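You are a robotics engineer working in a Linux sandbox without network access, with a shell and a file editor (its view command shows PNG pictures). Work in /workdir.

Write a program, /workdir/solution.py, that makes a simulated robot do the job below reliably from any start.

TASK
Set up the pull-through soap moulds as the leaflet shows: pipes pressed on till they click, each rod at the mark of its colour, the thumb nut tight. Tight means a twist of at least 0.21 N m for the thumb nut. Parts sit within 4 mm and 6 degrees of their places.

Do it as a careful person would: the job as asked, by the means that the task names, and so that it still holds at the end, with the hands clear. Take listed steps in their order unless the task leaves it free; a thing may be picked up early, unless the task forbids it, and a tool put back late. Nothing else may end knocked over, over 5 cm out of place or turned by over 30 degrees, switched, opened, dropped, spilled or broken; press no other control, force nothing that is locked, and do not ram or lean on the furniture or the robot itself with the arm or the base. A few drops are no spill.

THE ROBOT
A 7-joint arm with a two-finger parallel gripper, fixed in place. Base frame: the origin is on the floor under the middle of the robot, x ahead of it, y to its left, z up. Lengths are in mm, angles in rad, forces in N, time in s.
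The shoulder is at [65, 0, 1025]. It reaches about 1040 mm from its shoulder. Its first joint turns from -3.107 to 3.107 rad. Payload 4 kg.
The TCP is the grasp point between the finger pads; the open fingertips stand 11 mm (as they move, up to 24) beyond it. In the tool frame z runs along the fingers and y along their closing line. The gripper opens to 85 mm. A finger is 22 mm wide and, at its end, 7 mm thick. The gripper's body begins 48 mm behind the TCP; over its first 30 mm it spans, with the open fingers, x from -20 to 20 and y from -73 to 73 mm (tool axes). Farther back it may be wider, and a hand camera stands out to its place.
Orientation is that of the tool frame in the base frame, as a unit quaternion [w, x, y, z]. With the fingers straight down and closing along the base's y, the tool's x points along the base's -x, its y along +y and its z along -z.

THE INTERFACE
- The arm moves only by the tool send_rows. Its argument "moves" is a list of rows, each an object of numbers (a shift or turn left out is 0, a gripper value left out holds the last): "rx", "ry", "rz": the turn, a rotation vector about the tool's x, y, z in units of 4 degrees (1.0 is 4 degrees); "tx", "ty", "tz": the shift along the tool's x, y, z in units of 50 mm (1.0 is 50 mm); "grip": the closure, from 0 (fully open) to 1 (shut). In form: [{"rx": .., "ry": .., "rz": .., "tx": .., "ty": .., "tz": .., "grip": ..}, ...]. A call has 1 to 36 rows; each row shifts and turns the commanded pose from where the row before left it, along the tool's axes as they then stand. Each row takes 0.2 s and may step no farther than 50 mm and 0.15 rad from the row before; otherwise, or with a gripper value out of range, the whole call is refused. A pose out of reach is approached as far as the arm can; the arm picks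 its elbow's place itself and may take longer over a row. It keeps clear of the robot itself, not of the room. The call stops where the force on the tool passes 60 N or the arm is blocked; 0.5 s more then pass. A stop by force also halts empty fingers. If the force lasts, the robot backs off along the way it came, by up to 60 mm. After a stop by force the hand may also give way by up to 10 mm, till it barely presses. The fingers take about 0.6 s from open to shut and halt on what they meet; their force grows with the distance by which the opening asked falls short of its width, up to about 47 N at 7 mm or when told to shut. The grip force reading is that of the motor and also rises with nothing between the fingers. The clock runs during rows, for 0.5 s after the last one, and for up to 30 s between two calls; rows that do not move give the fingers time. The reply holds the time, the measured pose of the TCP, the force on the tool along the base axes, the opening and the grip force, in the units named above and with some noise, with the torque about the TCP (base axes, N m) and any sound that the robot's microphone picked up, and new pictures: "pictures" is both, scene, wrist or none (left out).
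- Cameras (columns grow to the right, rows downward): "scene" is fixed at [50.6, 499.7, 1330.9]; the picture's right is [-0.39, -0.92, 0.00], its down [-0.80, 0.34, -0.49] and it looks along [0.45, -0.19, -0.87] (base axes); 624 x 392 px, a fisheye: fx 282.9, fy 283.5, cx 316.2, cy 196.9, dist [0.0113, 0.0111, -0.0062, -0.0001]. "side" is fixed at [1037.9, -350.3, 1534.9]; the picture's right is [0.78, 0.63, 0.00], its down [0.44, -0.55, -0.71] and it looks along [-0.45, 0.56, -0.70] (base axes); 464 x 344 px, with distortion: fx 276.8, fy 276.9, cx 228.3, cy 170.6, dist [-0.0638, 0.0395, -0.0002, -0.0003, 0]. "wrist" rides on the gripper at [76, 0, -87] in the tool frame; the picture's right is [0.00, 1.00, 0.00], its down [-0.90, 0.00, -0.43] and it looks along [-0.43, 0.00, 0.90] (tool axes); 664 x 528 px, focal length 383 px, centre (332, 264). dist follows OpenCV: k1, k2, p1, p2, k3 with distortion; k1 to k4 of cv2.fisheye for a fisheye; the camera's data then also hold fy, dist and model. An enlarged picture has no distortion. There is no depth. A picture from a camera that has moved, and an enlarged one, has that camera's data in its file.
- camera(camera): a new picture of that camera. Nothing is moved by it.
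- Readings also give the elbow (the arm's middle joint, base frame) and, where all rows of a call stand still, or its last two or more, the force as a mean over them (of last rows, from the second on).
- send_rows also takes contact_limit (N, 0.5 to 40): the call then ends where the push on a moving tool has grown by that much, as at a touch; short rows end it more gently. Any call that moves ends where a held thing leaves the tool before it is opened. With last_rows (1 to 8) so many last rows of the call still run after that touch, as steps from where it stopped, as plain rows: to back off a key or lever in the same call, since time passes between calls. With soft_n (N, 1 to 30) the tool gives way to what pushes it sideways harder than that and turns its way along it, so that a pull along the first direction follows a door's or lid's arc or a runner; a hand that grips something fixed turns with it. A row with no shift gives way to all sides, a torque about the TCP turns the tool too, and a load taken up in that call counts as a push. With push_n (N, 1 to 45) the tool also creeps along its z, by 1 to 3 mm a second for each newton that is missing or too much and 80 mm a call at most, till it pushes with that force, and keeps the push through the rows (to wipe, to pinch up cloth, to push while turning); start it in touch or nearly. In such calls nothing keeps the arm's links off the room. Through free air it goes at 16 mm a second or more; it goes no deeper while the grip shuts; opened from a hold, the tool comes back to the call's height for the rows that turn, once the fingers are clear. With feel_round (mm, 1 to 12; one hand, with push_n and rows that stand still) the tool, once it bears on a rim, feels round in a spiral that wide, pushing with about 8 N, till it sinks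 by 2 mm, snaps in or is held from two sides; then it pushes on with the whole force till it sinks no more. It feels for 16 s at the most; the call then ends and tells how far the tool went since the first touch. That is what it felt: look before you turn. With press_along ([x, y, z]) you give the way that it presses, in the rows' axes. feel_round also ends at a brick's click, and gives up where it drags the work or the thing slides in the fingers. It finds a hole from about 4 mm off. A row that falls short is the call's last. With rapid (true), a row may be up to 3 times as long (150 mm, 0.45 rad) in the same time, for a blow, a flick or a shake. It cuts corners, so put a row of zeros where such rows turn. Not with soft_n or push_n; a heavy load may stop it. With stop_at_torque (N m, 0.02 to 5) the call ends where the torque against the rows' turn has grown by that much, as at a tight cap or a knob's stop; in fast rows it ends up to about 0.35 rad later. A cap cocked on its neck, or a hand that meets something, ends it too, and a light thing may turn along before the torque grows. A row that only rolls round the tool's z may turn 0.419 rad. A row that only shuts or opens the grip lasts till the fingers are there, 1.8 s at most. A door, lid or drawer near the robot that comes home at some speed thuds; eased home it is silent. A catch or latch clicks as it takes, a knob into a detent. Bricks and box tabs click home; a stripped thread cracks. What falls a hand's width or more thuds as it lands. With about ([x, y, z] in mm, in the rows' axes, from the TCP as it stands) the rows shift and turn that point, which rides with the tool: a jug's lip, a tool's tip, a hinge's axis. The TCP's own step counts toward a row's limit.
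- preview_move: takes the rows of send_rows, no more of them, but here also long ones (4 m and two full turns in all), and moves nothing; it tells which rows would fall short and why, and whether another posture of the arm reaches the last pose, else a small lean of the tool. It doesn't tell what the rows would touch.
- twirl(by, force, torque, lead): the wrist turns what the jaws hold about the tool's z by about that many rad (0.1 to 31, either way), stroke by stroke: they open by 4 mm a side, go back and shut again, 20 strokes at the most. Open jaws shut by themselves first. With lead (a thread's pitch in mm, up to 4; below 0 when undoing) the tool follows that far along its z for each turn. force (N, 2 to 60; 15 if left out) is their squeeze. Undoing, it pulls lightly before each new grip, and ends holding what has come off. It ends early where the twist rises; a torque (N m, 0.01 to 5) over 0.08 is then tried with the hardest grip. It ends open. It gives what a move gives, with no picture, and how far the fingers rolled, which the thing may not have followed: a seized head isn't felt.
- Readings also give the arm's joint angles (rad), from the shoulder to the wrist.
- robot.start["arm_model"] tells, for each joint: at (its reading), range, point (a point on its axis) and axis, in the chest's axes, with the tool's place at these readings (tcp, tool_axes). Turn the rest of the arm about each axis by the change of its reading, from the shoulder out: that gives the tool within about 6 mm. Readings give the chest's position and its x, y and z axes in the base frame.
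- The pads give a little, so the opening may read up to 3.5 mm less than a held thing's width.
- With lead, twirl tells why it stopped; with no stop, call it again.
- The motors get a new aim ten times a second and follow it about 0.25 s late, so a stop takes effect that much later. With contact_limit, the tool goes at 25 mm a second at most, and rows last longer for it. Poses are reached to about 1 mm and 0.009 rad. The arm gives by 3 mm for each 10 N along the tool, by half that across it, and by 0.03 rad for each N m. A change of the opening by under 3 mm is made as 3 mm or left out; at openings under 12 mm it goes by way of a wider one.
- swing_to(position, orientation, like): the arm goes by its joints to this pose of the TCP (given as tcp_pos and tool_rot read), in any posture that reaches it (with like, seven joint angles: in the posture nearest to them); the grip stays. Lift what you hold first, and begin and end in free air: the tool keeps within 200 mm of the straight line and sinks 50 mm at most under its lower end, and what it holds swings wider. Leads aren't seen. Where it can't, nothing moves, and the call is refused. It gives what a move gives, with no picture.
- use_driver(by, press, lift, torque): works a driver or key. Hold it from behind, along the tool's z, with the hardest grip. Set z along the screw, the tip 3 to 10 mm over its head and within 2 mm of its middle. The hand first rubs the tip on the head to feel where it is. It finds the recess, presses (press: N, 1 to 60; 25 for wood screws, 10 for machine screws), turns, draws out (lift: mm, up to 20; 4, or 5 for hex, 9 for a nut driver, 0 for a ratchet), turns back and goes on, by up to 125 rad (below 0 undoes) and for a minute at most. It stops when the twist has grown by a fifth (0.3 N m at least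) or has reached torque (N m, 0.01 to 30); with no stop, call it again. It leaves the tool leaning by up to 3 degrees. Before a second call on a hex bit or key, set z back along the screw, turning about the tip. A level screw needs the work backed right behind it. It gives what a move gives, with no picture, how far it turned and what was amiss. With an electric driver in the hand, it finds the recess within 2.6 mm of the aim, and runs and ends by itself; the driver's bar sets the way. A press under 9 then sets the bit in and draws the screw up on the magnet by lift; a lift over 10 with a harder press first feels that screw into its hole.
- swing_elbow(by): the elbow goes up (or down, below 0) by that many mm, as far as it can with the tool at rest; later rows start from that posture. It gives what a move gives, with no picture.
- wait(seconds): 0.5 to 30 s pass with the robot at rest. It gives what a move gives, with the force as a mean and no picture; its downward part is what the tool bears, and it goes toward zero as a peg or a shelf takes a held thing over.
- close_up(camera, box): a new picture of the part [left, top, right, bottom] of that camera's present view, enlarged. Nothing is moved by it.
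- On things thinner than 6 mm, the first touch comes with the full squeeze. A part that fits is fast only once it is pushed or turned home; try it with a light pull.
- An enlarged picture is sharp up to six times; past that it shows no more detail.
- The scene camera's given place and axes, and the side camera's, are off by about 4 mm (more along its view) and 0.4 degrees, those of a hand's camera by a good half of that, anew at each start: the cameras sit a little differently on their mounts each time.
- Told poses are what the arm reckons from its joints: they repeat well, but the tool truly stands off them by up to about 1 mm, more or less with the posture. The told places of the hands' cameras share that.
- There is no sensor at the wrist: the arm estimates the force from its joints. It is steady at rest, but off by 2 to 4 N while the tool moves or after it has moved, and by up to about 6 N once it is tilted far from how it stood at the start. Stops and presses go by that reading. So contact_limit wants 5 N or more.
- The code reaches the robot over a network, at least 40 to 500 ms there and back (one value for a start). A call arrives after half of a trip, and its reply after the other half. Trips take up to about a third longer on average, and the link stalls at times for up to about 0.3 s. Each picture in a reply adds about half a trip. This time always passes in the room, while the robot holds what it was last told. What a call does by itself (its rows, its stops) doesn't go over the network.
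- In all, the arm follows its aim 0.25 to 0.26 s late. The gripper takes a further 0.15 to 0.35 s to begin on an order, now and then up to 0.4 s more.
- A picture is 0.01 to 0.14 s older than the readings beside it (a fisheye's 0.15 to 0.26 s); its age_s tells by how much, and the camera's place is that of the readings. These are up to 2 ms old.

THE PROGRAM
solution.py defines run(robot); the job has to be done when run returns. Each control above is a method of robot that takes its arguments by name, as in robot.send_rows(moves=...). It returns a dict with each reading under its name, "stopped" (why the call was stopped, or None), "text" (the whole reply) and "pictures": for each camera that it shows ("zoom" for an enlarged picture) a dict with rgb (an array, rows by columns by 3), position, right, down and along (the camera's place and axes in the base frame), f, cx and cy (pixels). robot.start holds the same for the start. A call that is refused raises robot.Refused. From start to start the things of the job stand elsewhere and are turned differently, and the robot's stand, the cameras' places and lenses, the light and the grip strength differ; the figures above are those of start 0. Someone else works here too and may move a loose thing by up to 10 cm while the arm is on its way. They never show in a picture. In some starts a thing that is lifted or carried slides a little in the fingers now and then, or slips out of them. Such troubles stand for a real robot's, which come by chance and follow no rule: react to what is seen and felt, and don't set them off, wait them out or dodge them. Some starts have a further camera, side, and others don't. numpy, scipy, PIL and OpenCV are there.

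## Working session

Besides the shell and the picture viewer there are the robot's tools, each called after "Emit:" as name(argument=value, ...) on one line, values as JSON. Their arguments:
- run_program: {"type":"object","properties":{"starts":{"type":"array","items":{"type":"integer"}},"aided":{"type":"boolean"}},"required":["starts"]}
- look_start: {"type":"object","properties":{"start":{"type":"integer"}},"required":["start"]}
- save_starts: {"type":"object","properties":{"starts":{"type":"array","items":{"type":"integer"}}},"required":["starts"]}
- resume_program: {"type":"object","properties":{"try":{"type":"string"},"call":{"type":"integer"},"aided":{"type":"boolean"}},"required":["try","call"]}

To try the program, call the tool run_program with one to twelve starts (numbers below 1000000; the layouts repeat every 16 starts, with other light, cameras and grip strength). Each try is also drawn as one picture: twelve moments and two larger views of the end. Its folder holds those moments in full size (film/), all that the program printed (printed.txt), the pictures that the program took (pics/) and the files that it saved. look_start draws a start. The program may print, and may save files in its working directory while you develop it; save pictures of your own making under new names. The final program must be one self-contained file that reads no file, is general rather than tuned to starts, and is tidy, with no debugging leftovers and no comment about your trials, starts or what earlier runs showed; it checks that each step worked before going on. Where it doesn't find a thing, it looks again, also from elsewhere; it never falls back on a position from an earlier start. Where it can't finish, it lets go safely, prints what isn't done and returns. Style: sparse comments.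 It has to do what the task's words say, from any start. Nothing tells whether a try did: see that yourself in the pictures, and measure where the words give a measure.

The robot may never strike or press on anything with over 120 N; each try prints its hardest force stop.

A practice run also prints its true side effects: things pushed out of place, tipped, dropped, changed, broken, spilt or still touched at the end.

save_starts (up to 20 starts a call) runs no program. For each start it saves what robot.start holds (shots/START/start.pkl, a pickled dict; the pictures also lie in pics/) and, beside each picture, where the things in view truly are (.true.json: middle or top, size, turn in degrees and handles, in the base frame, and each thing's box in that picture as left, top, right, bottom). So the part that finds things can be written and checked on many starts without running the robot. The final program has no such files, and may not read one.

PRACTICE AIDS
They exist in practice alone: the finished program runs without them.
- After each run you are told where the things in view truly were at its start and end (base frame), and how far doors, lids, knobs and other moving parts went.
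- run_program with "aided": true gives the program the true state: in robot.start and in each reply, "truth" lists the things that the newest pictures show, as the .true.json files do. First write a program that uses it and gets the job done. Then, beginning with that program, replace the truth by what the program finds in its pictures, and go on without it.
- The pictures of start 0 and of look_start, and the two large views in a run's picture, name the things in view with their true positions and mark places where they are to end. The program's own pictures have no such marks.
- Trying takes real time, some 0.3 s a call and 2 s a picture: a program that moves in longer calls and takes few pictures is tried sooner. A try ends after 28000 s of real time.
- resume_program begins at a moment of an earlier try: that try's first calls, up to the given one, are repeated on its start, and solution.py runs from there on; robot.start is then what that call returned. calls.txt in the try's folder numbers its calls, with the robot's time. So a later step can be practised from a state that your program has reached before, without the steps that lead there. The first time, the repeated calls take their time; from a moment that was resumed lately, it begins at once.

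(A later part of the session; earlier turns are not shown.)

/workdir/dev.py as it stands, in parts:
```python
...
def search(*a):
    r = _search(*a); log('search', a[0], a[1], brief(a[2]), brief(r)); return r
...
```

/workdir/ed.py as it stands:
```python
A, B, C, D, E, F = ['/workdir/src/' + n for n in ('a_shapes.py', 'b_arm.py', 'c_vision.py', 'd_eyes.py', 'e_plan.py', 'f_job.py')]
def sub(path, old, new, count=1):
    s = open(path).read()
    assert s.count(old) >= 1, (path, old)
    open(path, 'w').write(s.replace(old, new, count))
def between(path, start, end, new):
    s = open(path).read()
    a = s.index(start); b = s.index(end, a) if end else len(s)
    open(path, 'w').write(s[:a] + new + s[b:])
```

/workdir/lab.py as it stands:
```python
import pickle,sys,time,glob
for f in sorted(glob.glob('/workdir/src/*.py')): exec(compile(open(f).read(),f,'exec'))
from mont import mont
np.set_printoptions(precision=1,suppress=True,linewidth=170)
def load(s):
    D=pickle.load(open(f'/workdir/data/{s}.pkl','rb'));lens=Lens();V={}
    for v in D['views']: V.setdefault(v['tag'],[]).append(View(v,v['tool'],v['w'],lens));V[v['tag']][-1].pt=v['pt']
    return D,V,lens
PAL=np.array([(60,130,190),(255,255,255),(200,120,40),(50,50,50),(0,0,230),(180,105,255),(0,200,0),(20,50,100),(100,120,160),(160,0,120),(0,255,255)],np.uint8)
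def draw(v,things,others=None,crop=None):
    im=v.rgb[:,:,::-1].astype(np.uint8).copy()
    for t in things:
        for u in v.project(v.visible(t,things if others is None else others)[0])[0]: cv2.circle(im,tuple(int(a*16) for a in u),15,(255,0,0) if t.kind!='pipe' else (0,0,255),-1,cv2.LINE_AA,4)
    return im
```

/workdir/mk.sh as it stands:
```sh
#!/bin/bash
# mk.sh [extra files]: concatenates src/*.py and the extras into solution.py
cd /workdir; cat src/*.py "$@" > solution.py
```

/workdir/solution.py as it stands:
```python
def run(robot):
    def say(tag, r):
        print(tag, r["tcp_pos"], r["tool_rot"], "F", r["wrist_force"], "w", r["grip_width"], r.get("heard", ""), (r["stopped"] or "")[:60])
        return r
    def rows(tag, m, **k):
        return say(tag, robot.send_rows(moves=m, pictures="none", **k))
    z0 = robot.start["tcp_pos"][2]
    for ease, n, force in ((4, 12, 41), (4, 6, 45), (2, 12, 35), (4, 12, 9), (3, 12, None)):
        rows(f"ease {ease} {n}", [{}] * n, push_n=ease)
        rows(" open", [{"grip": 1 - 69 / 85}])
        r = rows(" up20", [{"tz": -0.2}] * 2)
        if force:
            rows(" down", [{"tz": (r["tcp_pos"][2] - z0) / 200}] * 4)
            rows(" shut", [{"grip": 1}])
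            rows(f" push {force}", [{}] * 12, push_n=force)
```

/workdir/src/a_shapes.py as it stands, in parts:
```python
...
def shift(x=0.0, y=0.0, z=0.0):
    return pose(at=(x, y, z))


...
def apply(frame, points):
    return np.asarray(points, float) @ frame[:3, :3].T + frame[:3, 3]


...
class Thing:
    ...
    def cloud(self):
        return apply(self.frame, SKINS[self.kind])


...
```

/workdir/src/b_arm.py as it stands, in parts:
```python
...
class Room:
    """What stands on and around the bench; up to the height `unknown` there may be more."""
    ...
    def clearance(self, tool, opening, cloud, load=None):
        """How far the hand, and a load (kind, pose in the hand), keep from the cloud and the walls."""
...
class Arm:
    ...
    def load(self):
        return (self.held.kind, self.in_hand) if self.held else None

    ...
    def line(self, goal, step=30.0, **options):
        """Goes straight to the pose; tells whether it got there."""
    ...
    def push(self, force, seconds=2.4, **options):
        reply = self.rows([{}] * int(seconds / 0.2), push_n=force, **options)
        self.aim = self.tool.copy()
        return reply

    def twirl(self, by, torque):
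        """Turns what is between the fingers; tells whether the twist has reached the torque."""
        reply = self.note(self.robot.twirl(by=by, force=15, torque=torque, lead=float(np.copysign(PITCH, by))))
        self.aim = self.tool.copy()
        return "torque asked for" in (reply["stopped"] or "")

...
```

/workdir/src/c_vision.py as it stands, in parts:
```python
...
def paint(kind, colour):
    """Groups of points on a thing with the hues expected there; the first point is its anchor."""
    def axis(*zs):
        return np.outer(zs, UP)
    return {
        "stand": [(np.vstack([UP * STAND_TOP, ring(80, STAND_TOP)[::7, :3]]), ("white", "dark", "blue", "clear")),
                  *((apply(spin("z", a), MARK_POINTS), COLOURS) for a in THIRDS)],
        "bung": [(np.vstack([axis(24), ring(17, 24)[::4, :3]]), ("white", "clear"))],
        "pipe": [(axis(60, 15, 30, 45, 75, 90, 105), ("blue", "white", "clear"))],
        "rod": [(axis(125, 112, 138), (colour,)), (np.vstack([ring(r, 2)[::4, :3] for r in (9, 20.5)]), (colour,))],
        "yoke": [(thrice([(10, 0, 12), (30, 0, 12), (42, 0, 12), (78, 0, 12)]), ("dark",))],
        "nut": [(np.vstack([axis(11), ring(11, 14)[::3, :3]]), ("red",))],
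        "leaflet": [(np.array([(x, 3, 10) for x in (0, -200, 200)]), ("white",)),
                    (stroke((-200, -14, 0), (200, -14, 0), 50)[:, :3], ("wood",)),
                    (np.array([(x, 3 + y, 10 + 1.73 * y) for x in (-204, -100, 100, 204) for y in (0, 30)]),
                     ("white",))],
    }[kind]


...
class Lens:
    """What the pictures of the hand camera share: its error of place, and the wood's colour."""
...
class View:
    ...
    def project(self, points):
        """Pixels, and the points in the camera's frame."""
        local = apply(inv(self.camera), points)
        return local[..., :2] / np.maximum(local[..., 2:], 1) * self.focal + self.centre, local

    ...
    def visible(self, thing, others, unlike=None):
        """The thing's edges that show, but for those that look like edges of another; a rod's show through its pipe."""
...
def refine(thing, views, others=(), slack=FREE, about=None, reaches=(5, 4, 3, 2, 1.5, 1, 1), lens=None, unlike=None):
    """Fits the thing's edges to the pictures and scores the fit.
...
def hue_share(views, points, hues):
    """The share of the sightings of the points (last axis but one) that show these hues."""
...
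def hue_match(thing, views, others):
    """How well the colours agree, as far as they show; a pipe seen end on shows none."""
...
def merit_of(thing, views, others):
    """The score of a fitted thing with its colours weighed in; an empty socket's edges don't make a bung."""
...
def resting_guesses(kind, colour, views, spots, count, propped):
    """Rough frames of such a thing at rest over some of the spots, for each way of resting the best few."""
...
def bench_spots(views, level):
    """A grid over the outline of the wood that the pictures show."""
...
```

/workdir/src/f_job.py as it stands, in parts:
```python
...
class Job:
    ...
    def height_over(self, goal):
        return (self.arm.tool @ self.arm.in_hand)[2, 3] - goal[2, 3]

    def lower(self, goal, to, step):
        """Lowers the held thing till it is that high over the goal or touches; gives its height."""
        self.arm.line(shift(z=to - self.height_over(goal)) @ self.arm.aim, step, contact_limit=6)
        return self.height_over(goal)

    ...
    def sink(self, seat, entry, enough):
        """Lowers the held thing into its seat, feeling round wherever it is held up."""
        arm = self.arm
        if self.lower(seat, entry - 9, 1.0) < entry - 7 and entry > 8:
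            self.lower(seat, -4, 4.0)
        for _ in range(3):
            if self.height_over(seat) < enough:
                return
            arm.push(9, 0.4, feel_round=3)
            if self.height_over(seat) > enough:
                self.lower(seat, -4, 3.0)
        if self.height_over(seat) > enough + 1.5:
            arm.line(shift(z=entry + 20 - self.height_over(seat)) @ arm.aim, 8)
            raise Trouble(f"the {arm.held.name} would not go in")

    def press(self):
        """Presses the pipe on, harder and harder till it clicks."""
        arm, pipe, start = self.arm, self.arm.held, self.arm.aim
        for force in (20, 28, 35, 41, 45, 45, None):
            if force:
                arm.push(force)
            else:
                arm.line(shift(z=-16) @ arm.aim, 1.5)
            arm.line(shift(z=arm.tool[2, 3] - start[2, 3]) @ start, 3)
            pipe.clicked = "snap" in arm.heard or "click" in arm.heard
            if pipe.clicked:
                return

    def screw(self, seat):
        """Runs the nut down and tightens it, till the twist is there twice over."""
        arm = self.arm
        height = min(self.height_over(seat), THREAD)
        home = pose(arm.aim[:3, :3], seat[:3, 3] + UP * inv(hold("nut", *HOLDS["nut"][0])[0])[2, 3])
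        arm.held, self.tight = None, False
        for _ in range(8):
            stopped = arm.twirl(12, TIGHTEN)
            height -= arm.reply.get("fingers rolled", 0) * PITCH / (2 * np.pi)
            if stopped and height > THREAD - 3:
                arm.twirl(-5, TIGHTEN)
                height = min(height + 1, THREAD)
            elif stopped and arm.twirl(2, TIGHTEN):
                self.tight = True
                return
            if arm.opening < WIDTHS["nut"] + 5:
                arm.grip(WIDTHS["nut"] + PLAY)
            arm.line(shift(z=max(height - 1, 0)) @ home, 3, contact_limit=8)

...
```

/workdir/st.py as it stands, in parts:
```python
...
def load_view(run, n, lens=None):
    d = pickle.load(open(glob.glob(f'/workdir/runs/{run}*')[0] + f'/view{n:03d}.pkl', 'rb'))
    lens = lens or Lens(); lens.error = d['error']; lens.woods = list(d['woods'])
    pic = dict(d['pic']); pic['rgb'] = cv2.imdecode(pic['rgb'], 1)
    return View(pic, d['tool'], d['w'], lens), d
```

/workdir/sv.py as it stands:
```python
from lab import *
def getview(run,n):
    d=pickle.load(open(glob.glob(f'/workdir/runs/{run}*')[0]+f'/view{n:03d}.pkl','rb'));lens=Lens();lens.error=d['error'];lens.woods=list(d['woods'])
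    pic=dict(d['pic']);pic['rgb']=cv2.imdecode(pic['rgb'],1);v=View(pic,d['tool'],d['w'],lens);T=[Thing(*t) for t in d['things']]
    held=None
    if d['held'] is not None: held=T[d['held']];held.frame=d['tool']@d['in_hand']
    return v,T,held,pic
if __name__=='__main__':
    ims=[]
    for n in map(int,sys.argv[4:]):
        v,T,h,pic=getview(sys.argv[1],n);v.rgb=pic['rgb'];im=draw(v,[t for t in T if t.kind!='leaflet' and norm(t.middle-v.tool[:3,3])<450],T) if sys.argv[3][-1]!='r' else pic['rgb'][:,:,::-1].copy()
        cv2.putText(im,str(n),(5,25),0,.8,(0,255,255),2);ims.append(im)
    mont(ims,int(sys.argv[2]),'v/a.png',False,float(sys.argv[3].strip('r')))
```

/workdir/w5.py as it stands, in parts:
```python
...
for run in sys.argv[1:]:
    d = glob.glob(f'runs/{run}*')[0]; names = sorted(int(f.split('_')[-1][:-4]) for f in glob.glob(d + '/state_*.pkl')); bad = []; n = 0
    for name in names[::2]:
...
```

```bash
cd /workdir && cat > e7.py <<'E'
from ed import *
sub(B, '''    def twirl(self, by, torque):''', '''    def ease(self):
        """Takes a push off the arm, which would else spring forward when the fingers open."""
        self.push(4, 1.6)

    def twirl(self, by, torque):''')
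sub(F, '''                self.lower(seat, -4, 3.0)
        if self.height_over(seat) > enough + 1.5:''', '''                self.lower(seat, -4, 3.0)
            else:
                arm.ease()
        if self.height_over(seat) > enough + 1.5:''')
between(F, '    def press(self):', '    def screw(self, seat):', '''    def press(self):
        """Presses the pipe on, harder and harder till it clicks."""
        arm, pipe, start = self.arm, self.arm.held, self.arm.aim

        def straighten():
            arm.line(shift(z=arm.tool[2, 3] - start[2, 3]) @ start, 3)

        for force in (20, 28, 35, 41, 45, 45, None):
            if force:
                arm.push(force)
            else:
                arm.line(shift(z=-16) @ arm.aim, 1.5)
            straighten()
            pipe.clicked = "snap" in arm.heard or "click" in arm.heard
            if pipe.clicked:
                break
        arm.ease()
        straighten()

''')
E
python3 e7.py && diff -r src src_old9; sh mk.sh dev.py
```

```text
diff -r src/b_arm.py src_old9/b_arm.py
254,257d253
<     def ease(self):
<         """Takes a push off the arm, which would else spring forward when the fingers open."""
<         self.push(4, 1.6)
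< 
diff -r src/f_job.py src_old9/f_job.py
202,203d201
<             else:
<                 arm.ease()
211,214d208
< 
<         def straighten():
<             arm.line(shift(z=arm.tool[2, 3] - start[2, 3]) @ start, 3)
< 
220c214
<             straighten()
---
>             arm.line(shift(z=arm.tool[2, 3] - start[2, 3]) @ start, 3)
223,225c217
<                 break
<         arm.ease()
<         straighten()
---
>                 return
```

Emit:
run_program(starts=[160,134,138,136], aided=true)

```text
start 160: the program ran to its end; ended at 1294 s after 551 calls; force stops 0; side effects: none; picture: runs/051_start160/film.png
truly, at the start (base frame, mm): column stand middle [515.0, 408.0, 832.0], turned -45.0 degrees; pipe bung middle [315.0, 345.0, 755.0], turned -38.0 degrees; pipe bung middle [386.0, 508.0, 755.0], turned 9.0 degrees; pipe bung middle [79.0, 642.0, 755.0], turned 13.0 degrees; pink pull rod middle [737.0, 154.0, 822.0], turned -50.0 degrees; green pull rod middle [693.0, 341.0, 814.0], turned 148.0 degrees; brown pull rod middle [860.0, -28.0, 755.0], turned -138.0 degrees; three-armed yoke middle [619.0, 74.0, 764.0], turned -50.0 degrees; clear pipe middle [212.0, 477.0, 776.0], turned 83.0 degrees; clear pipe middle [192.0, 580.0, 808.0], turned -45.0 degrees; clear pipe middle [292.0, 644.0, 776.0], turned -169.0 degrees; thumb nut middle [693.0, 19.0, 758.0], turned -50.0 degrees; pipe board middle [227.0, 545.0, 744.0], turned -45.0 degrees
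truly, at the end (base frame, mm): column stand middle [515.0, 408.0, 832.0], turned -45.0 degrees; pipe bung middle [529.0, 352.0, 773.0], turned -124.0 degrees; pipe bung middle [556.0, 449.0, 773.0], turned 45.0 degrees; pipe bung middle [458.0, 423.0, 773.0], turned -38.0 degrees; pink pull rod middle [556.0, 448.0, 862.0], turned -22.0 degrees; green pull rod middle [459.0, 424.0, 862.0], turned 171.0 degrees; brown pull rod middle [530.0, 352.0, 862.0], turned 11.0 degrees; three-armed yoke middle [528.0, 422.0, 902.0], turned -46.0 degrees; clear pipe middle [529.0, 352.0, 836.0], turned -125.0 degrees; clear pipe middle [556.0, 449.0, 836.0], turned -88.0 degrees; clear pipe middle [458.0, 423.0, 836.0], turned 157.0 degrees; thumb nut middle [515.0, 408.0, 918.0], turned -36.0 degrees; pull-through mould leaflet middle [724.0, 564.0, 873.0], turned -36.0 degrees
fingers missed bung | bung moved? | pipe moved? | pipe moved? | Done: pipes clicked on, rods at their marks, yoke on, thumb nut tight.

start 134: the program ran to its end; ended at 1434 s after 587 calls; force stops 0; side effects: none; picture: runs/051_start134/film.png
truly, at the start (base frame, mm): column stand middle [393.0, 472.0, 832.0], turned 133.0 degrees; pipe bung middle [-50.0, 751.0, 755.0], turned 54.0 degrees; pipe bung middle [322.0, 305.0, 755.0], turned -40.0 degrees; pipe bung middle [353.0, 668.0, 755.0], turned 142.0 degrees; pink pull rod middle [638.0, 293.0, 822.0], turned -180.0 degrees; green pull rod middle [510.0, 367.0, 814.0], turned 135.0 degrees; brown pull rod middle [703.0, 253.0, 822.0], turned -124.0 degrees; three-armed yoke middle [513.0, 202.0, 764.0], turned -45.0 degrees; clear pipe middle [60.0, 569.0, 776.0], turned 99.0 degrees; clear pipe middle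 [86.0, 687.0, 808.0], turned -45.0 degrees; clear pipe middle [163.0, 842.0, 768.0], turned -125.0 degrees; thumb nut middle [658.0, 145.0, 750.0], turned -154.0 degrees; pull rod board middle [552.0, 220.0, 749.0], turned -45.0 degrees
truly, at the end (base frame, mm): column stand middle [393.0, 472.0, 832.0], turned 133.0 degrees; pipe bung middle [380.0, 528.0, 773.0], turned 6.0 degrees; pipe bung middle [351.0, 432.0, 773.0], turned 85.0 degrees; pipe bung middle [448.0, 455.0, 773.0], turned -173.0 degrees; pink pull rod middle [351.0, 431.0, 862.0], turned -153.0 degrees; green pull rod middle [448.0, 455.0, 862.0], turned 135.0 degrees; brown pull rod middle [379.0, 528.0, 862.0], turned -89.0 degrees; three-armed yoke middle [390.0, 490.0, 902.0], turned 13.0 degrees; clear pipe middle [351.0, 432.0, 836.0], turned -37.0 degrees; clear pipe middle [380.0, 528.0, 836.0], turned -76.0 degrees; clear pipe middle [448.0, 455.0, 836.0], turned 67.0 degrees; thumb nut middle [393.0, 472.0, 918.0], turned -71.0 degrees; pull-through mould leaflet middle [553.0, 696.0, 873.0], turned -42.0 degrees
fingers missed bung | bung moved? | bung slipped | pipe lies otherwise than it seemed | Done: pipes clicked on, rods at their marks, yoke on, thumb nut tight.

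start 138: the program ran to its end; ended at 1176 s after 498 calls; force stops 0; side effects: none; picture: runs/051_start138/film.png
truly, at the start (base frame, mm): column stand middle [445.0, 359.0, 832.0], turned -140.0 degrees; pipe bung middle [306.0, 210.0, 755.0], turned 38.0 degrees; pipe bung middle [-29.0, 587.0, 755.0], turned 150.0 degrees; pipe bung middle [15.0, 666.0, 755.0], turned -30.0 degrees; pink pull rod middle [769.0, 285.0, 814.0], turned 34.0 degrees; green pull rod middle [585.0, 239.0, 822.0], turned 170.0 degrees; brown pull rod middle [742.0, 118.0, 822.0], turned -130.0 degrees; three-armed yoke middle [552.0, 83.0, 764.0], turned -43.0 degrees; clear pipe middle [180.0, 389.0, 773.0], turned 16.0 degrees; clear pipe middle [121.0, 580.0, 808.0], turned -45.0 degrees; clear pipe middle [202.0, 570.0, 775.0], turned -140.0 degrees; thumb nut middle [690.0, 5.0, 750.0], turned 65.0 degrees; pipe board middle [156.0, 545.0, 744.0], turned -45.0 degrees
truly, at the end (base frame, mm): column stand middle [446.0, 360.0, 832.0], turned -140.0 degrees; pipe bung middle [465.0, 414.0, 773.0], turned 31.0 degrees; pipe bung middle [388.0, 349.0, 773.0], turned 105.0 degrees; pipe bung middle [483.0, 315.0, 773.0], turned -122.0 degrees; pink pull rod middle [484.0, 316.0, 862.0], turned 51.0 degrees; green pull rod middle [466.0, 413.0, 862.0], turned -172.0 degrees; brown pull rod middle [389.0, 348.0, 862.0], turned -87.0 degrees; three-armed yoke middle [452.0, 377.0, 902.0], turned -20.0 degrees; clear pipe middle [388.0, 349.0, 836.0], turned -105.0 degrees; clear pipe middle [465.0, 414.0, 836.0], turned -80.0 degrees; clear pipe middle [483.0, 315.0, 836.0], turned 139.0 degrees; thumb nut middle [446.0, 360.0, 918.0], turned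 95.0 degrees; pull-through mould leaflet middle [597.0, 615.0, 873.0], turned -60.0 degrees
bung would not go in | pipe slipped | Done: pipes clicked on, rods at their marks, yoke on, thumb nut tight.

start 136: the program ran to its end; ended at 979 s after 454 calls; force stops 0; side effects: none; picture: runs/051_start136/film.png
truly, at the start (base frame, mm): column stand middle [530.0, -106.0, 832.0], turned -7.0 degrees; pipe bung middle [441.0, 157.0, 763.0], turned 36.0 degrees; pipe bung middle [529.0, 385.0, 755.0], turned -50.0 degrees; pipe bung middle [310.0, -11.0, 755.0], turned -146.0 degrees; pink pull rod middle [579.0, -394.0, 822.0], turned -114.0 degrees; green pull rod middle [549.0, -305.0, 822.0], turned -91.0 degrees; brown pull rod middle [538.0, -471.0, 822.0], turned -79.0 degrees; three-armed yoke middle [407.0, -363.0, 764.0], turned -91.0 degrees; clear pipe middle [374.0, 357.0, 774.0], turned 28.0 degrees; clear pipe middle [437.0, 287.0, 808.0], turned -94.0 degrees; clear pipe middle [559.0, 172.0, 776.0], turned 37.0 degrees; thumb nut middle [398.0, -508.0, 753.0], turned -173.0 degrees; pull-through mould leaflet middle [764.0, -124.0, 873.0], turned -91.0 degrees; pull rod board middle [448.0, -378.0, 749.0], turned -91.0 degrees
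truly, at the end (base frame, mm): column stand middle [530.0, -106.0, 832.0], turned -7.0 degrees; pipe bung middle [477.0, -128.0, 773.0], turned -100.0 degrees; pipe bung middle [536.0, -48.0, 773.0], turned -47.0 degrees; pipe bung middle [576.0, -140.0, 773.0], turned -144.0 degrees; pink pull rod middle [536.0, -48.0, 862.0], turned -80.0 degrees; green pull rod middle [477.0, -129.0, 862.0], turned -68.0 degrees; brown pull rod middle [575.0, -140.0, 862.0], turned -48.0 degrees; three-armed yoke middle [545.0, -117.0, 902.0], turned -127.0 degrees; clear pipe middle [576.0, -140.0, 836.0], turned 69.0 degrees; clear pipe middle [536.0, -48.0, 836.0], turned -103.0 degrees; clear pipe middle [477.0, -128.0, 836.0], turned 57.0 degrees; thumb nut middle [530.0, -106.0, 918.0], turned -59.0 degrees; pull-through mould leaflet middle [764.0, -124.0, 873.0], turned -91.0 degrees
Done: pipes clicked on, rods at their marks, yoke on, thumb nut tight.
```

```bash
cd /workdir && cat > x6.py <<'E'
import glob,sys,numpy as np
for f in sorted(sum((glob.glob(f'runs/{p}*/replies.txt') for p in sys.argv[1:]),[])):
    t=[dict(l.split(': ',1) for l in r.split('\n') if ': ' in l) for r in open(f).read().split('\n\n') if r.strip()]
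    out=[]
    for a,b,c in zip(t,t[1:],t[2:]):
        if float(a['grasp_force'])>15 and float(b['grasp_force'])<5 and float(b['grip_width'])>float(a['grip_width'])+5:
            p,q,r=(np.array(eval(x['tcp_pos'])) for x in (a,b,c))
            out.append('%.0fN/%.0f/%.0f'%(np.linalg.norm(eval(a['wrist_force'])),np.linalg.norm(q-p),np.linalg.norm(r-p)))
    print(f.split('/')[1],' '.join(out))
E
python3 x6.py 051; cat > x7.py <<'E'
import glob,pickle,numpy as np,sys
last=None
for f in sorted(glob.glob(f'runs/{sys.argv[1]}/view*.pkl')):
    d=pickle.load(open(f,'rb')); T=d['truth']; T=T['things'] if isinstance(T,dict) else T or []
    for t in T:
        if 'leaflet' in t['name']:
            c=np.round(t['centre'],0).tolist()
            if c!=last: print(f[-7:-4],c,d['tool'][:3,3].round(), 'prev', globals().get('pv')); last=c
            pv=f[-7:-4]
E
python3 x7.py 051_start160
```

```text
051_start134 4N/0/80 4N/0/80 2N/0/30 3N/1/79 3N/0/80 8N/0/76 1N/1/81 3N/0/80 3N/0/80 5N/0/78 7N/0/78 7N/0/78 3N/0/80 5N/0/80 6N/0/78 4N/0/80 1N/0/80 5N/0/77 5N/0/76 2N/2/2
051_start136 2N/1/81 4N/2/78 2N/0/80 2N/1/81 5N/0/76 2N/0/79 4N/0/77 2N/0/80 6N/0/75 2N/0/80 1N/0/80 3N/0/81 2N/0/80 6N/0/78 1N/2/4
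051_start138 1N/1/80 8N/0/79 1N/1/81 7N/0/77 1N/0/72 3N/0/80 2N/0/80 6N/0/77 2N/0/80 4N/0/78 2N/0/80 6N/0/76 3N/0/80 3N/0/80 4N/2/5
051_start160 1N/0/80 4N/0/76 5N/0/75 2N/0/79 6N/0/76 2N/0/80 6N/0/75 3N/0/80 6N/0/76 3N/3/78 2N/3/77 6N/2/79 2N/1/80 5N/0/77 1N/0/79 1N/2/5
007 [722.0, 561.0, 873.0] [ 544.  331. 1039.] prev None
054 [722.0, 562.0, 873.0] [ 551.  603. 1034.] prev 053
056 [724.0, 564.0, 873.0] [ 558.  602. 1032.] prev 055
```

```bash
cd /workdir && grep -n -E "v05[2-7]" runs/051_start160/log.txt | cut -c1-190; python3 sv.py 051_start160 4 0.45 53 54 55 56; python3 - <<'E'
from st import *
for n in range(52,58):
    d=pickle.load(open(f'/workdir/runs/051_start160/view{n:03d}.pkl','rb'))
    L=[Thing(k,f) for k,f,c,_ in d['things'] if k=='leaflet'][0]
    r=Room(); print(n,d['tool'][:3,3],d['tool'][:3,2],d['tool'][:3,0],'gap',round(r.clearance(d['tool'],d['w'],L.cloud()),1), L.frame[:3,3], np.degrees(np.arctan2(L.frame[1,0],L.frame[0,0])).round())
E
```

```text
52 [ 363.3  651.4 1107.7] [ 0.17  0.47 -0.87] [ 0.98 -0.19  0.09] gap inf [750.44 416.42 742.33] -36.0
53 [ 363.4  640.6 1040.7] [ 0.05  0.4  -0.91] [0.1  0.91 0.4 ] gap inf [750.44 416.42 742.33] -36.0
54 [ 550.7  603.3 1033.7] [ 0.4   0.54 -0.74] [ 0.87 -0.48  0.12] gap inf [750.44 416.42 742.33] -36.0
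55 [ 370.9  640.3 1038.5] [ 0.05  0.4  -0.91] [0.11 0.91 0.41] gap inf [750.44 416.42 742.33] -36.0
56 [ 558.3  602.4 1031.7] [ 0.4   0.54 -0.74] [ 0.87 -0.48  0.12] gap inf [750.44 416.42 742.33] -36.0
57 [ 509.   445.4 1059.5] [-0.01 -0.   -1.  ] [ 0.8   0.6  -0.01] gap inf [750.44 416.42 742.33] -36.0
```

View /workdir/v/a.png

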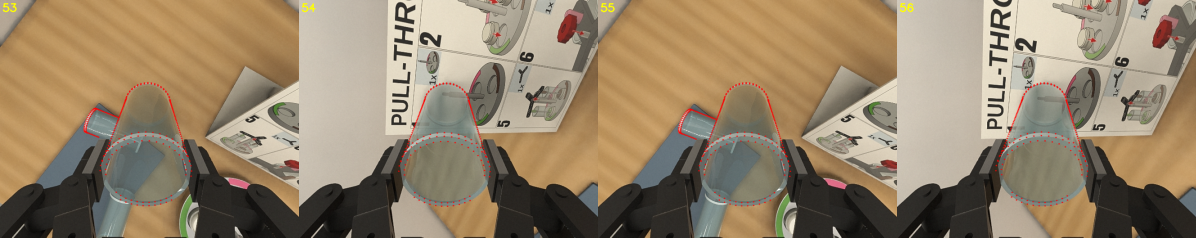

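```bash
cd /workdir && cat > x8.py <<'E'
from st import *
for run in sorted(glob.glob('runs/0[2-5][0-9]_start*')):
    st=sorted(glob.glob(run+'/state_*.pkl'),key=lambda f:int(f.split('_')[-1][:-4])); vs=sorted(glob.glob(run+'/view0[0-2]*.pkl'))
    if not st or not vs or int(st[0].split('_')[-1][:-4])==1: continue
    L=[t for t in pickle.load(open(st[0],'rb'))['things'] if t['kind']=='leaflet'][0]
    true=None
    for f in vs:
        T=pickle.load(open(f,'rb'))['truth']; T=T['things'] if isinstance(T,dict) else T or []
        for t in T:
            if 'leaflet' in t['name']: true=t
        if true: break
    if true:
        off=apply(inv(L['frame']),true['centre'])
        print(run[5:].replace('_start',':'),'LOST' if L['lost'] else '%.0f,%.0f'%tuple(off[:2]),end=' | ')
E
python3 x8.py; grep -E "search leaflet" runs/051_start*/log.txt runs/038*/log.txt | cut -c1-170
```

```text
020:16 -9,102 | 020:17 0,96 | 020:18 2,99 | 020:19 -2,99 | 020:20 -1,101 | 020:21 -3,94 | 020:22 4,98 | 020:23 0,96 | 022:16 1,100 | 022:20 -3,101 | 022:21 -3,94 | 022:22 4,98 | 022:23 1,96 | 022:24 2,100 | 023:19 -1,99 | 023:25 4,92 | 023:26 1,98 | 023:27 4,94 | 023:28 -1,96 | 023:29 -8,98 | 023:30 -1,100 | 023:31 -1,98 | 024:32 -9,97 | 024:33 0,98 | 024:34 1,99 | 024:35 11,97 | 024:36 0,97 | 024:37 -2,99 | 024:40 0,101 | 024:43 3,97 | 024:46 1,94 | 024:47 -3,96 | 025:38 3,97 | 025:39 -2,97 | 025:41 0,95 | 025:42 5,90 | 025:43 3,96 | 025:44 -2,98 | 025:45 0,98 | 025:46 1,95 | 028:113 0,98 | 029:113 0,98 | 030:113 -1,97 | 030:116 1,101 | 030:122 -1,92 | 030:123 -1,100 | 030:124 3,95 | 030:125 -1,98 | 030:126 -1,97 | 030:127 2,98 | 033:116 1,101 | 034:116 1,101 | 035:128 -7,96 | 035:129 4,97 | 035:130 0,95 | 035:131 -0,98 | 035:132 1,96 | 035:133 2,97 | 035:134 1,95 | 035:135 -0,96 | 035:136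 2,91 | 035:137 -1,94 | 035:138 1,97 | 038:160 -5,98 | 051:134 1,95 | 051:136 2,91 | 051:138 -3,95 | 051:160 -108,100 | runs/051_start134/log.txt:  39.4 search leaflet  v0-6 [<leaflet [489.3 626.  867.3] t0.0 s0.84>]
runs/051_start136/log.txt:  27.4 search leaflet  v0-6 [<leaflet [ 672.6 -120.9  869.2] t0.0 s0.77>]
runs/051_start138/log.txt:  32.9 search leaflet  v0-6 [<leaflet [515.7 565.3 862.4] t0.0 s0.69>]
runs/051_start160/log.txt:  32.7 search leaflet  v0-6 [<leaflet [750.4 416.4 874.3] t0.0 s0.62>]
runs/038_start160/log.txt:  31.6 search leaflet  v0-6 [<leaflet [669.9 477.7 870.8] t0.0 s0.59>]
```

```bash
cd /workdir && cat > x9.py <<'E'
from st import *
run='051_start160'; lens=Lens()
views=[load_view(run,n,lens)[0] for n in range(7)]
j=load(run,min(int(f.split('_')[-1][:-4]) for f in glob.glob(f'runs/{run}/state_*.pkl')))
bad=j.room.leaflet.frame
tiles=[v.rgb.astype(np.uint8).copy() for v in views]
for name,f,col in (('bad',bad,(255,0,0)),('true',bad@shift(-108,3,0),(0,200,0))):
    t=Thing('leaflet',f); c=fit(t,views,[],FLAT)
    print(name,t.frame[:3,3],'edge',round(t.score,2),'count',c,'hue',round(hue_match(t,views,[]),2),[round(float(hue_share(views,apply(t.frame,p),h)),2) for p,h in paint('leaflet','')])
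    for v,im in zip(views,tiles):
        for p in v.project(v.visible(t,[])[0])[0]: cv2.circle(im,tuple(p.astype(int)),4,col,-1)
spots=bench_spots(views,BENCH_GUESS)[::3]
for f in resting_guesses('leaflet','',views,spots,12,False):
    t=Thing('leaflet',f); c=fit(t,views,[],FLAT); print(apply(inv(bad),f[:3,3]).round(),apply(inv(bad),t.frame[:3,3]).round(),round(t.score,2),c,round(merit_of(t,views,[]),2))
tiles.append(tiles[0]*0)
cv2.imwrite('v/a.png',cv2.resize(np.vstack([np.hstack(tiles[:4]),np.hstack(tiles[4:])])[...,::-1],None,fx=.48,fy=.48,interpolation=cv2.INTER_AREA))
E
python3 x9.py
```

```text
bad [751.56 417.61 741.01] edge 0.56 count 129 hue 0.97 [1.0, 1.0, 0.92]
true [661.83 481.09 740.77] edge 0.65 count 170 hue 0.99 [1.0, 0.96, 1.0]
[-115.    2.   -2.] [-114.    5.  -10.] 0.56 175 0.49
[-1.  1. -2.] [-1.  3. -3.] 0.58 129 0.58
[-103.    6.   -2.] [-101.    5.   -5.] 0.54 167 0.49
[-52.   3.  -2.] [-53.   2.  -3.] 0.54 152 0.47
[-2. 10. -2.] [-0.  9. -6.] 0.51 125 0.51
[-1.  1. -2.] [-0. -2.  0.] 0.52 134 0.48
[-103.    6.   -2.] [-104.    8.   -9.] 0.49 170 0.44
[20.  6. -2.] [19.  1. 13.] 0.57 113 0.5
[20.  6. -2.] [25. -2.  3.] 0.52 123 0.48
[-854. -117.   -2.] [-854. -118.   -2.] 0.36 74 0.36
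[-102.   11.   -2.] [-99.   8.  -4.] 0.51 161 0.43
[-155.    3.   -2.] [-154.   -0.   -0.] 0.48 175 0.36
```

View /workdir/v/a.png

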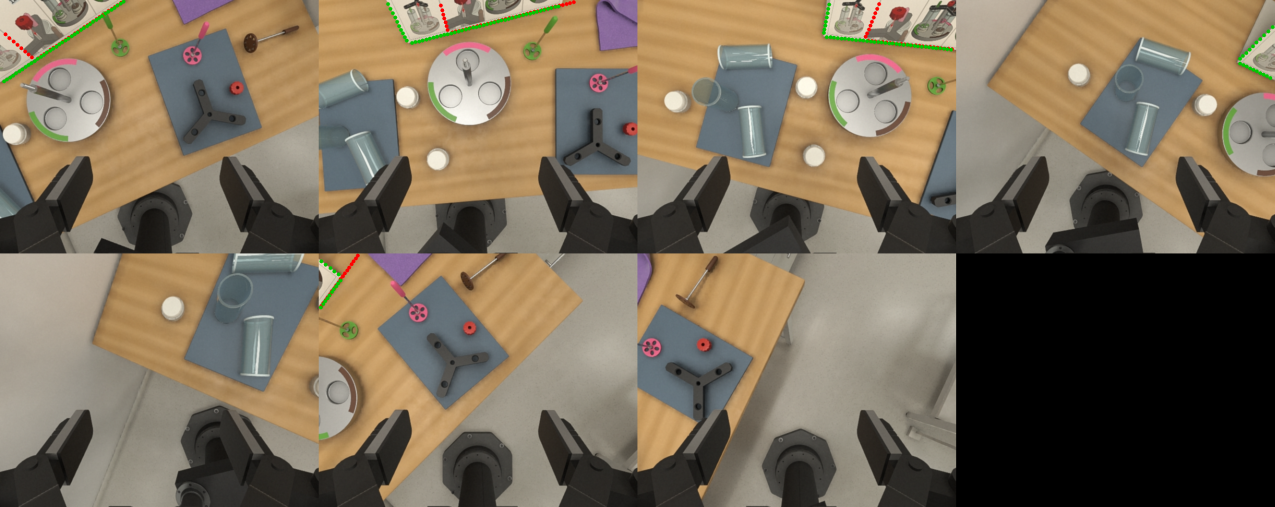

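```bash
cd /workdir && nproc && cat > x10.py <<'E'
from st import *
import re, multiprocessing as mp
import st
old_paint=paint
def new_paint(kind,colour):
    if kind!='leaflet': return old_paint(kind,colour)
    g=old_paint(kind,colour)
    return g+[(np.array([(x, y, 0) for x in (-236,-222,222,236) for y in (0, 15)]), ("wood",))]
def one(run):
    log=open(run+'/log.txt').read(); m=re.search(r'search leaflet +v(\d+)-(\d+)',log)
    if not m: return
    lens=Lens(); name=run[5:]
    try: vd=[load_view(name,n,lens) for n in range(int(m[1]),int(m[2])+1)]
    except Exception as e: return
    views=[v for v,_ in vd]; true=None
    for f in sorted(glob.glob(run+'/view0[0-2]*.pkl')):
        T=pickle.load(open(f,'rb'))['truth']; T=T['things'] if isinstance(T,dict) else T or []
        true=next((t for t in T if 'leaflet' in t['name']),None)
        if true: break
    if not true: return
    spots=bench_spots(views,BENCH_GUESS)[::3]; res=[]
    for p in (old_paint,new_paint):
        st.paint=p; right=wrong=(0,0,0)
        for f in resting_guesses('leaflet','',views,spots,6,False):
            t=Thing('leaflet',f); c=refine(t,views,[],FLAT)[1]
            if t.score>0.3: c=fit(t,views,[],FLAT)
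            s=merit_of(t,views,[]); off=apply(inv(t.frame),true['centre'])[:2]-(0,97)
            e=(round(s*s*c),round(float(s),2),round(float(norm(off))))
            if norm(off)<16: right=max(right,e)
            else: wrong=max(wrong,e)
        res.append((right,wrong))
    return name,res
if __name__=='__main__':
    with mp.Pool(os.cpu_count()) as P: R=[r for r in P.map(one,sorted(glob.glob('runs/0[2-5][0-9]_start*/log.txt')) and [f[:-8] for f in sorted(glob.glob('runs/0[2-5][0-9]_start*/log.txt'))],1) if r]
    pickle.dump(R,open('v/leaf.pkl','wb')); print(len(R))
    for k,tag in enumerate(('old','new')):
        print(tag,'ratio wrong/right',np.sort([r[k][1][0]/(r[k][0][0]+.1) for _,r in R])[-10:],'least right',np.sort([r[k][0][1] for _,r in R])[:8])
    for n,r in R:
        if max(x[1][0]/(x[0][0]+.1) for x in r)>0.7 or min(x[0][1] for x in r)<0.55: print(n,r)
E
time python3 x10.py
```

```text
2
64
old ratio wrong/right [0.71 0.72 0.75 0.77 0.78 0.9  0.94 0.97 0.98 1.  ] least right [0.47 0.55 0.59 0.64 0.65 0.65 0.65 0.66]
new ratio wrong/right [0.56 0.58 0.58 0.58 0.59 0.6  0.61 0.63 0.64 0.72] least right [0.47 0.59 0.64 0.64 0.64 0.65 0.65 0.65]
020_start16 [((68, 0.64, 2), (48, 0.62, 110)), ((68, 0.65, 2), (43, 0.59, 110))]
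020_start22 [((92, 0.73, 4), (66, 0.67, 112)), ((92, 0.73, 4), (53, 0.6, 112))]
022_start16 [((71, 0.66, 10), (70, 0.75, 109)), ((91, 0.75, 10), (50, 0.64, 109))]
022_start22 [((72, 0.65, 12), (65, 0.67, 112)), ((75, 0.66, 12), (54, 0.6, 112))]
023_start26 [((163, 0.91, 1), (115, 0.84, 108)), ((160, 0.9, 1), (89, 0.74, 108))]
024_start43 [((113, 0.78, 5), (85, 0.69, 105)), ((117, 0.79, 5), (70, 0.63, 105))]
025_start42 [((119, 0.77, 8), (85, 0.71, 111)), ((114, 0.75, 8), (66, 0.63, 111))]
030_start122 [((127, 0.8, 5), (99, 0.77, 112)), ((125, 0.79, 5), (56, 0.57, 99))]
035_start131 [((37, 0.47, 7), (36, 0.49, 106)), ((37, 0.47, 7), (0, 0, 0))]
035_start133 [((69, 0.65, 2), (53, 0.65, 87)), ((67, 0.64, 2), (39, 0.56, 87))]
051_start138 [((98, 0.69, 3), (92, 0.74, 108)), ((112, 0.74, 0), (72, 0.65, 108))]
051_start160 [((49, 0.55, 6), (49, 0.62, 108)), ((71, 0.64, 4), (38, 0.54, 108))]
real	7m59.648s
user	14m48.539s
sys	0m4.600s
```

```bash
cd /workdir && cat > e8.py <<'E'
from ed import *
sub(C, '''                     ("white",))],
    }[kind]''', '''                     ("white",)),
                    (np.array([(x, y, 0) for x in (-236, -222, 222, 236) for y in (0, 15)]), ("wood",))],
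    }[kind]''')
E
python3 e8.py && sh mk.sh && awk 'length>120' solution.py; python3 -c "import solution; print(len(solution.paint('leaflet','')))"; grep -c -E "pickle|dev hooks|truth" solution.py; rm -rf __pycache__; cp solution.py sol_052.py; cp -r src src_old10
```

```text
4
0
```

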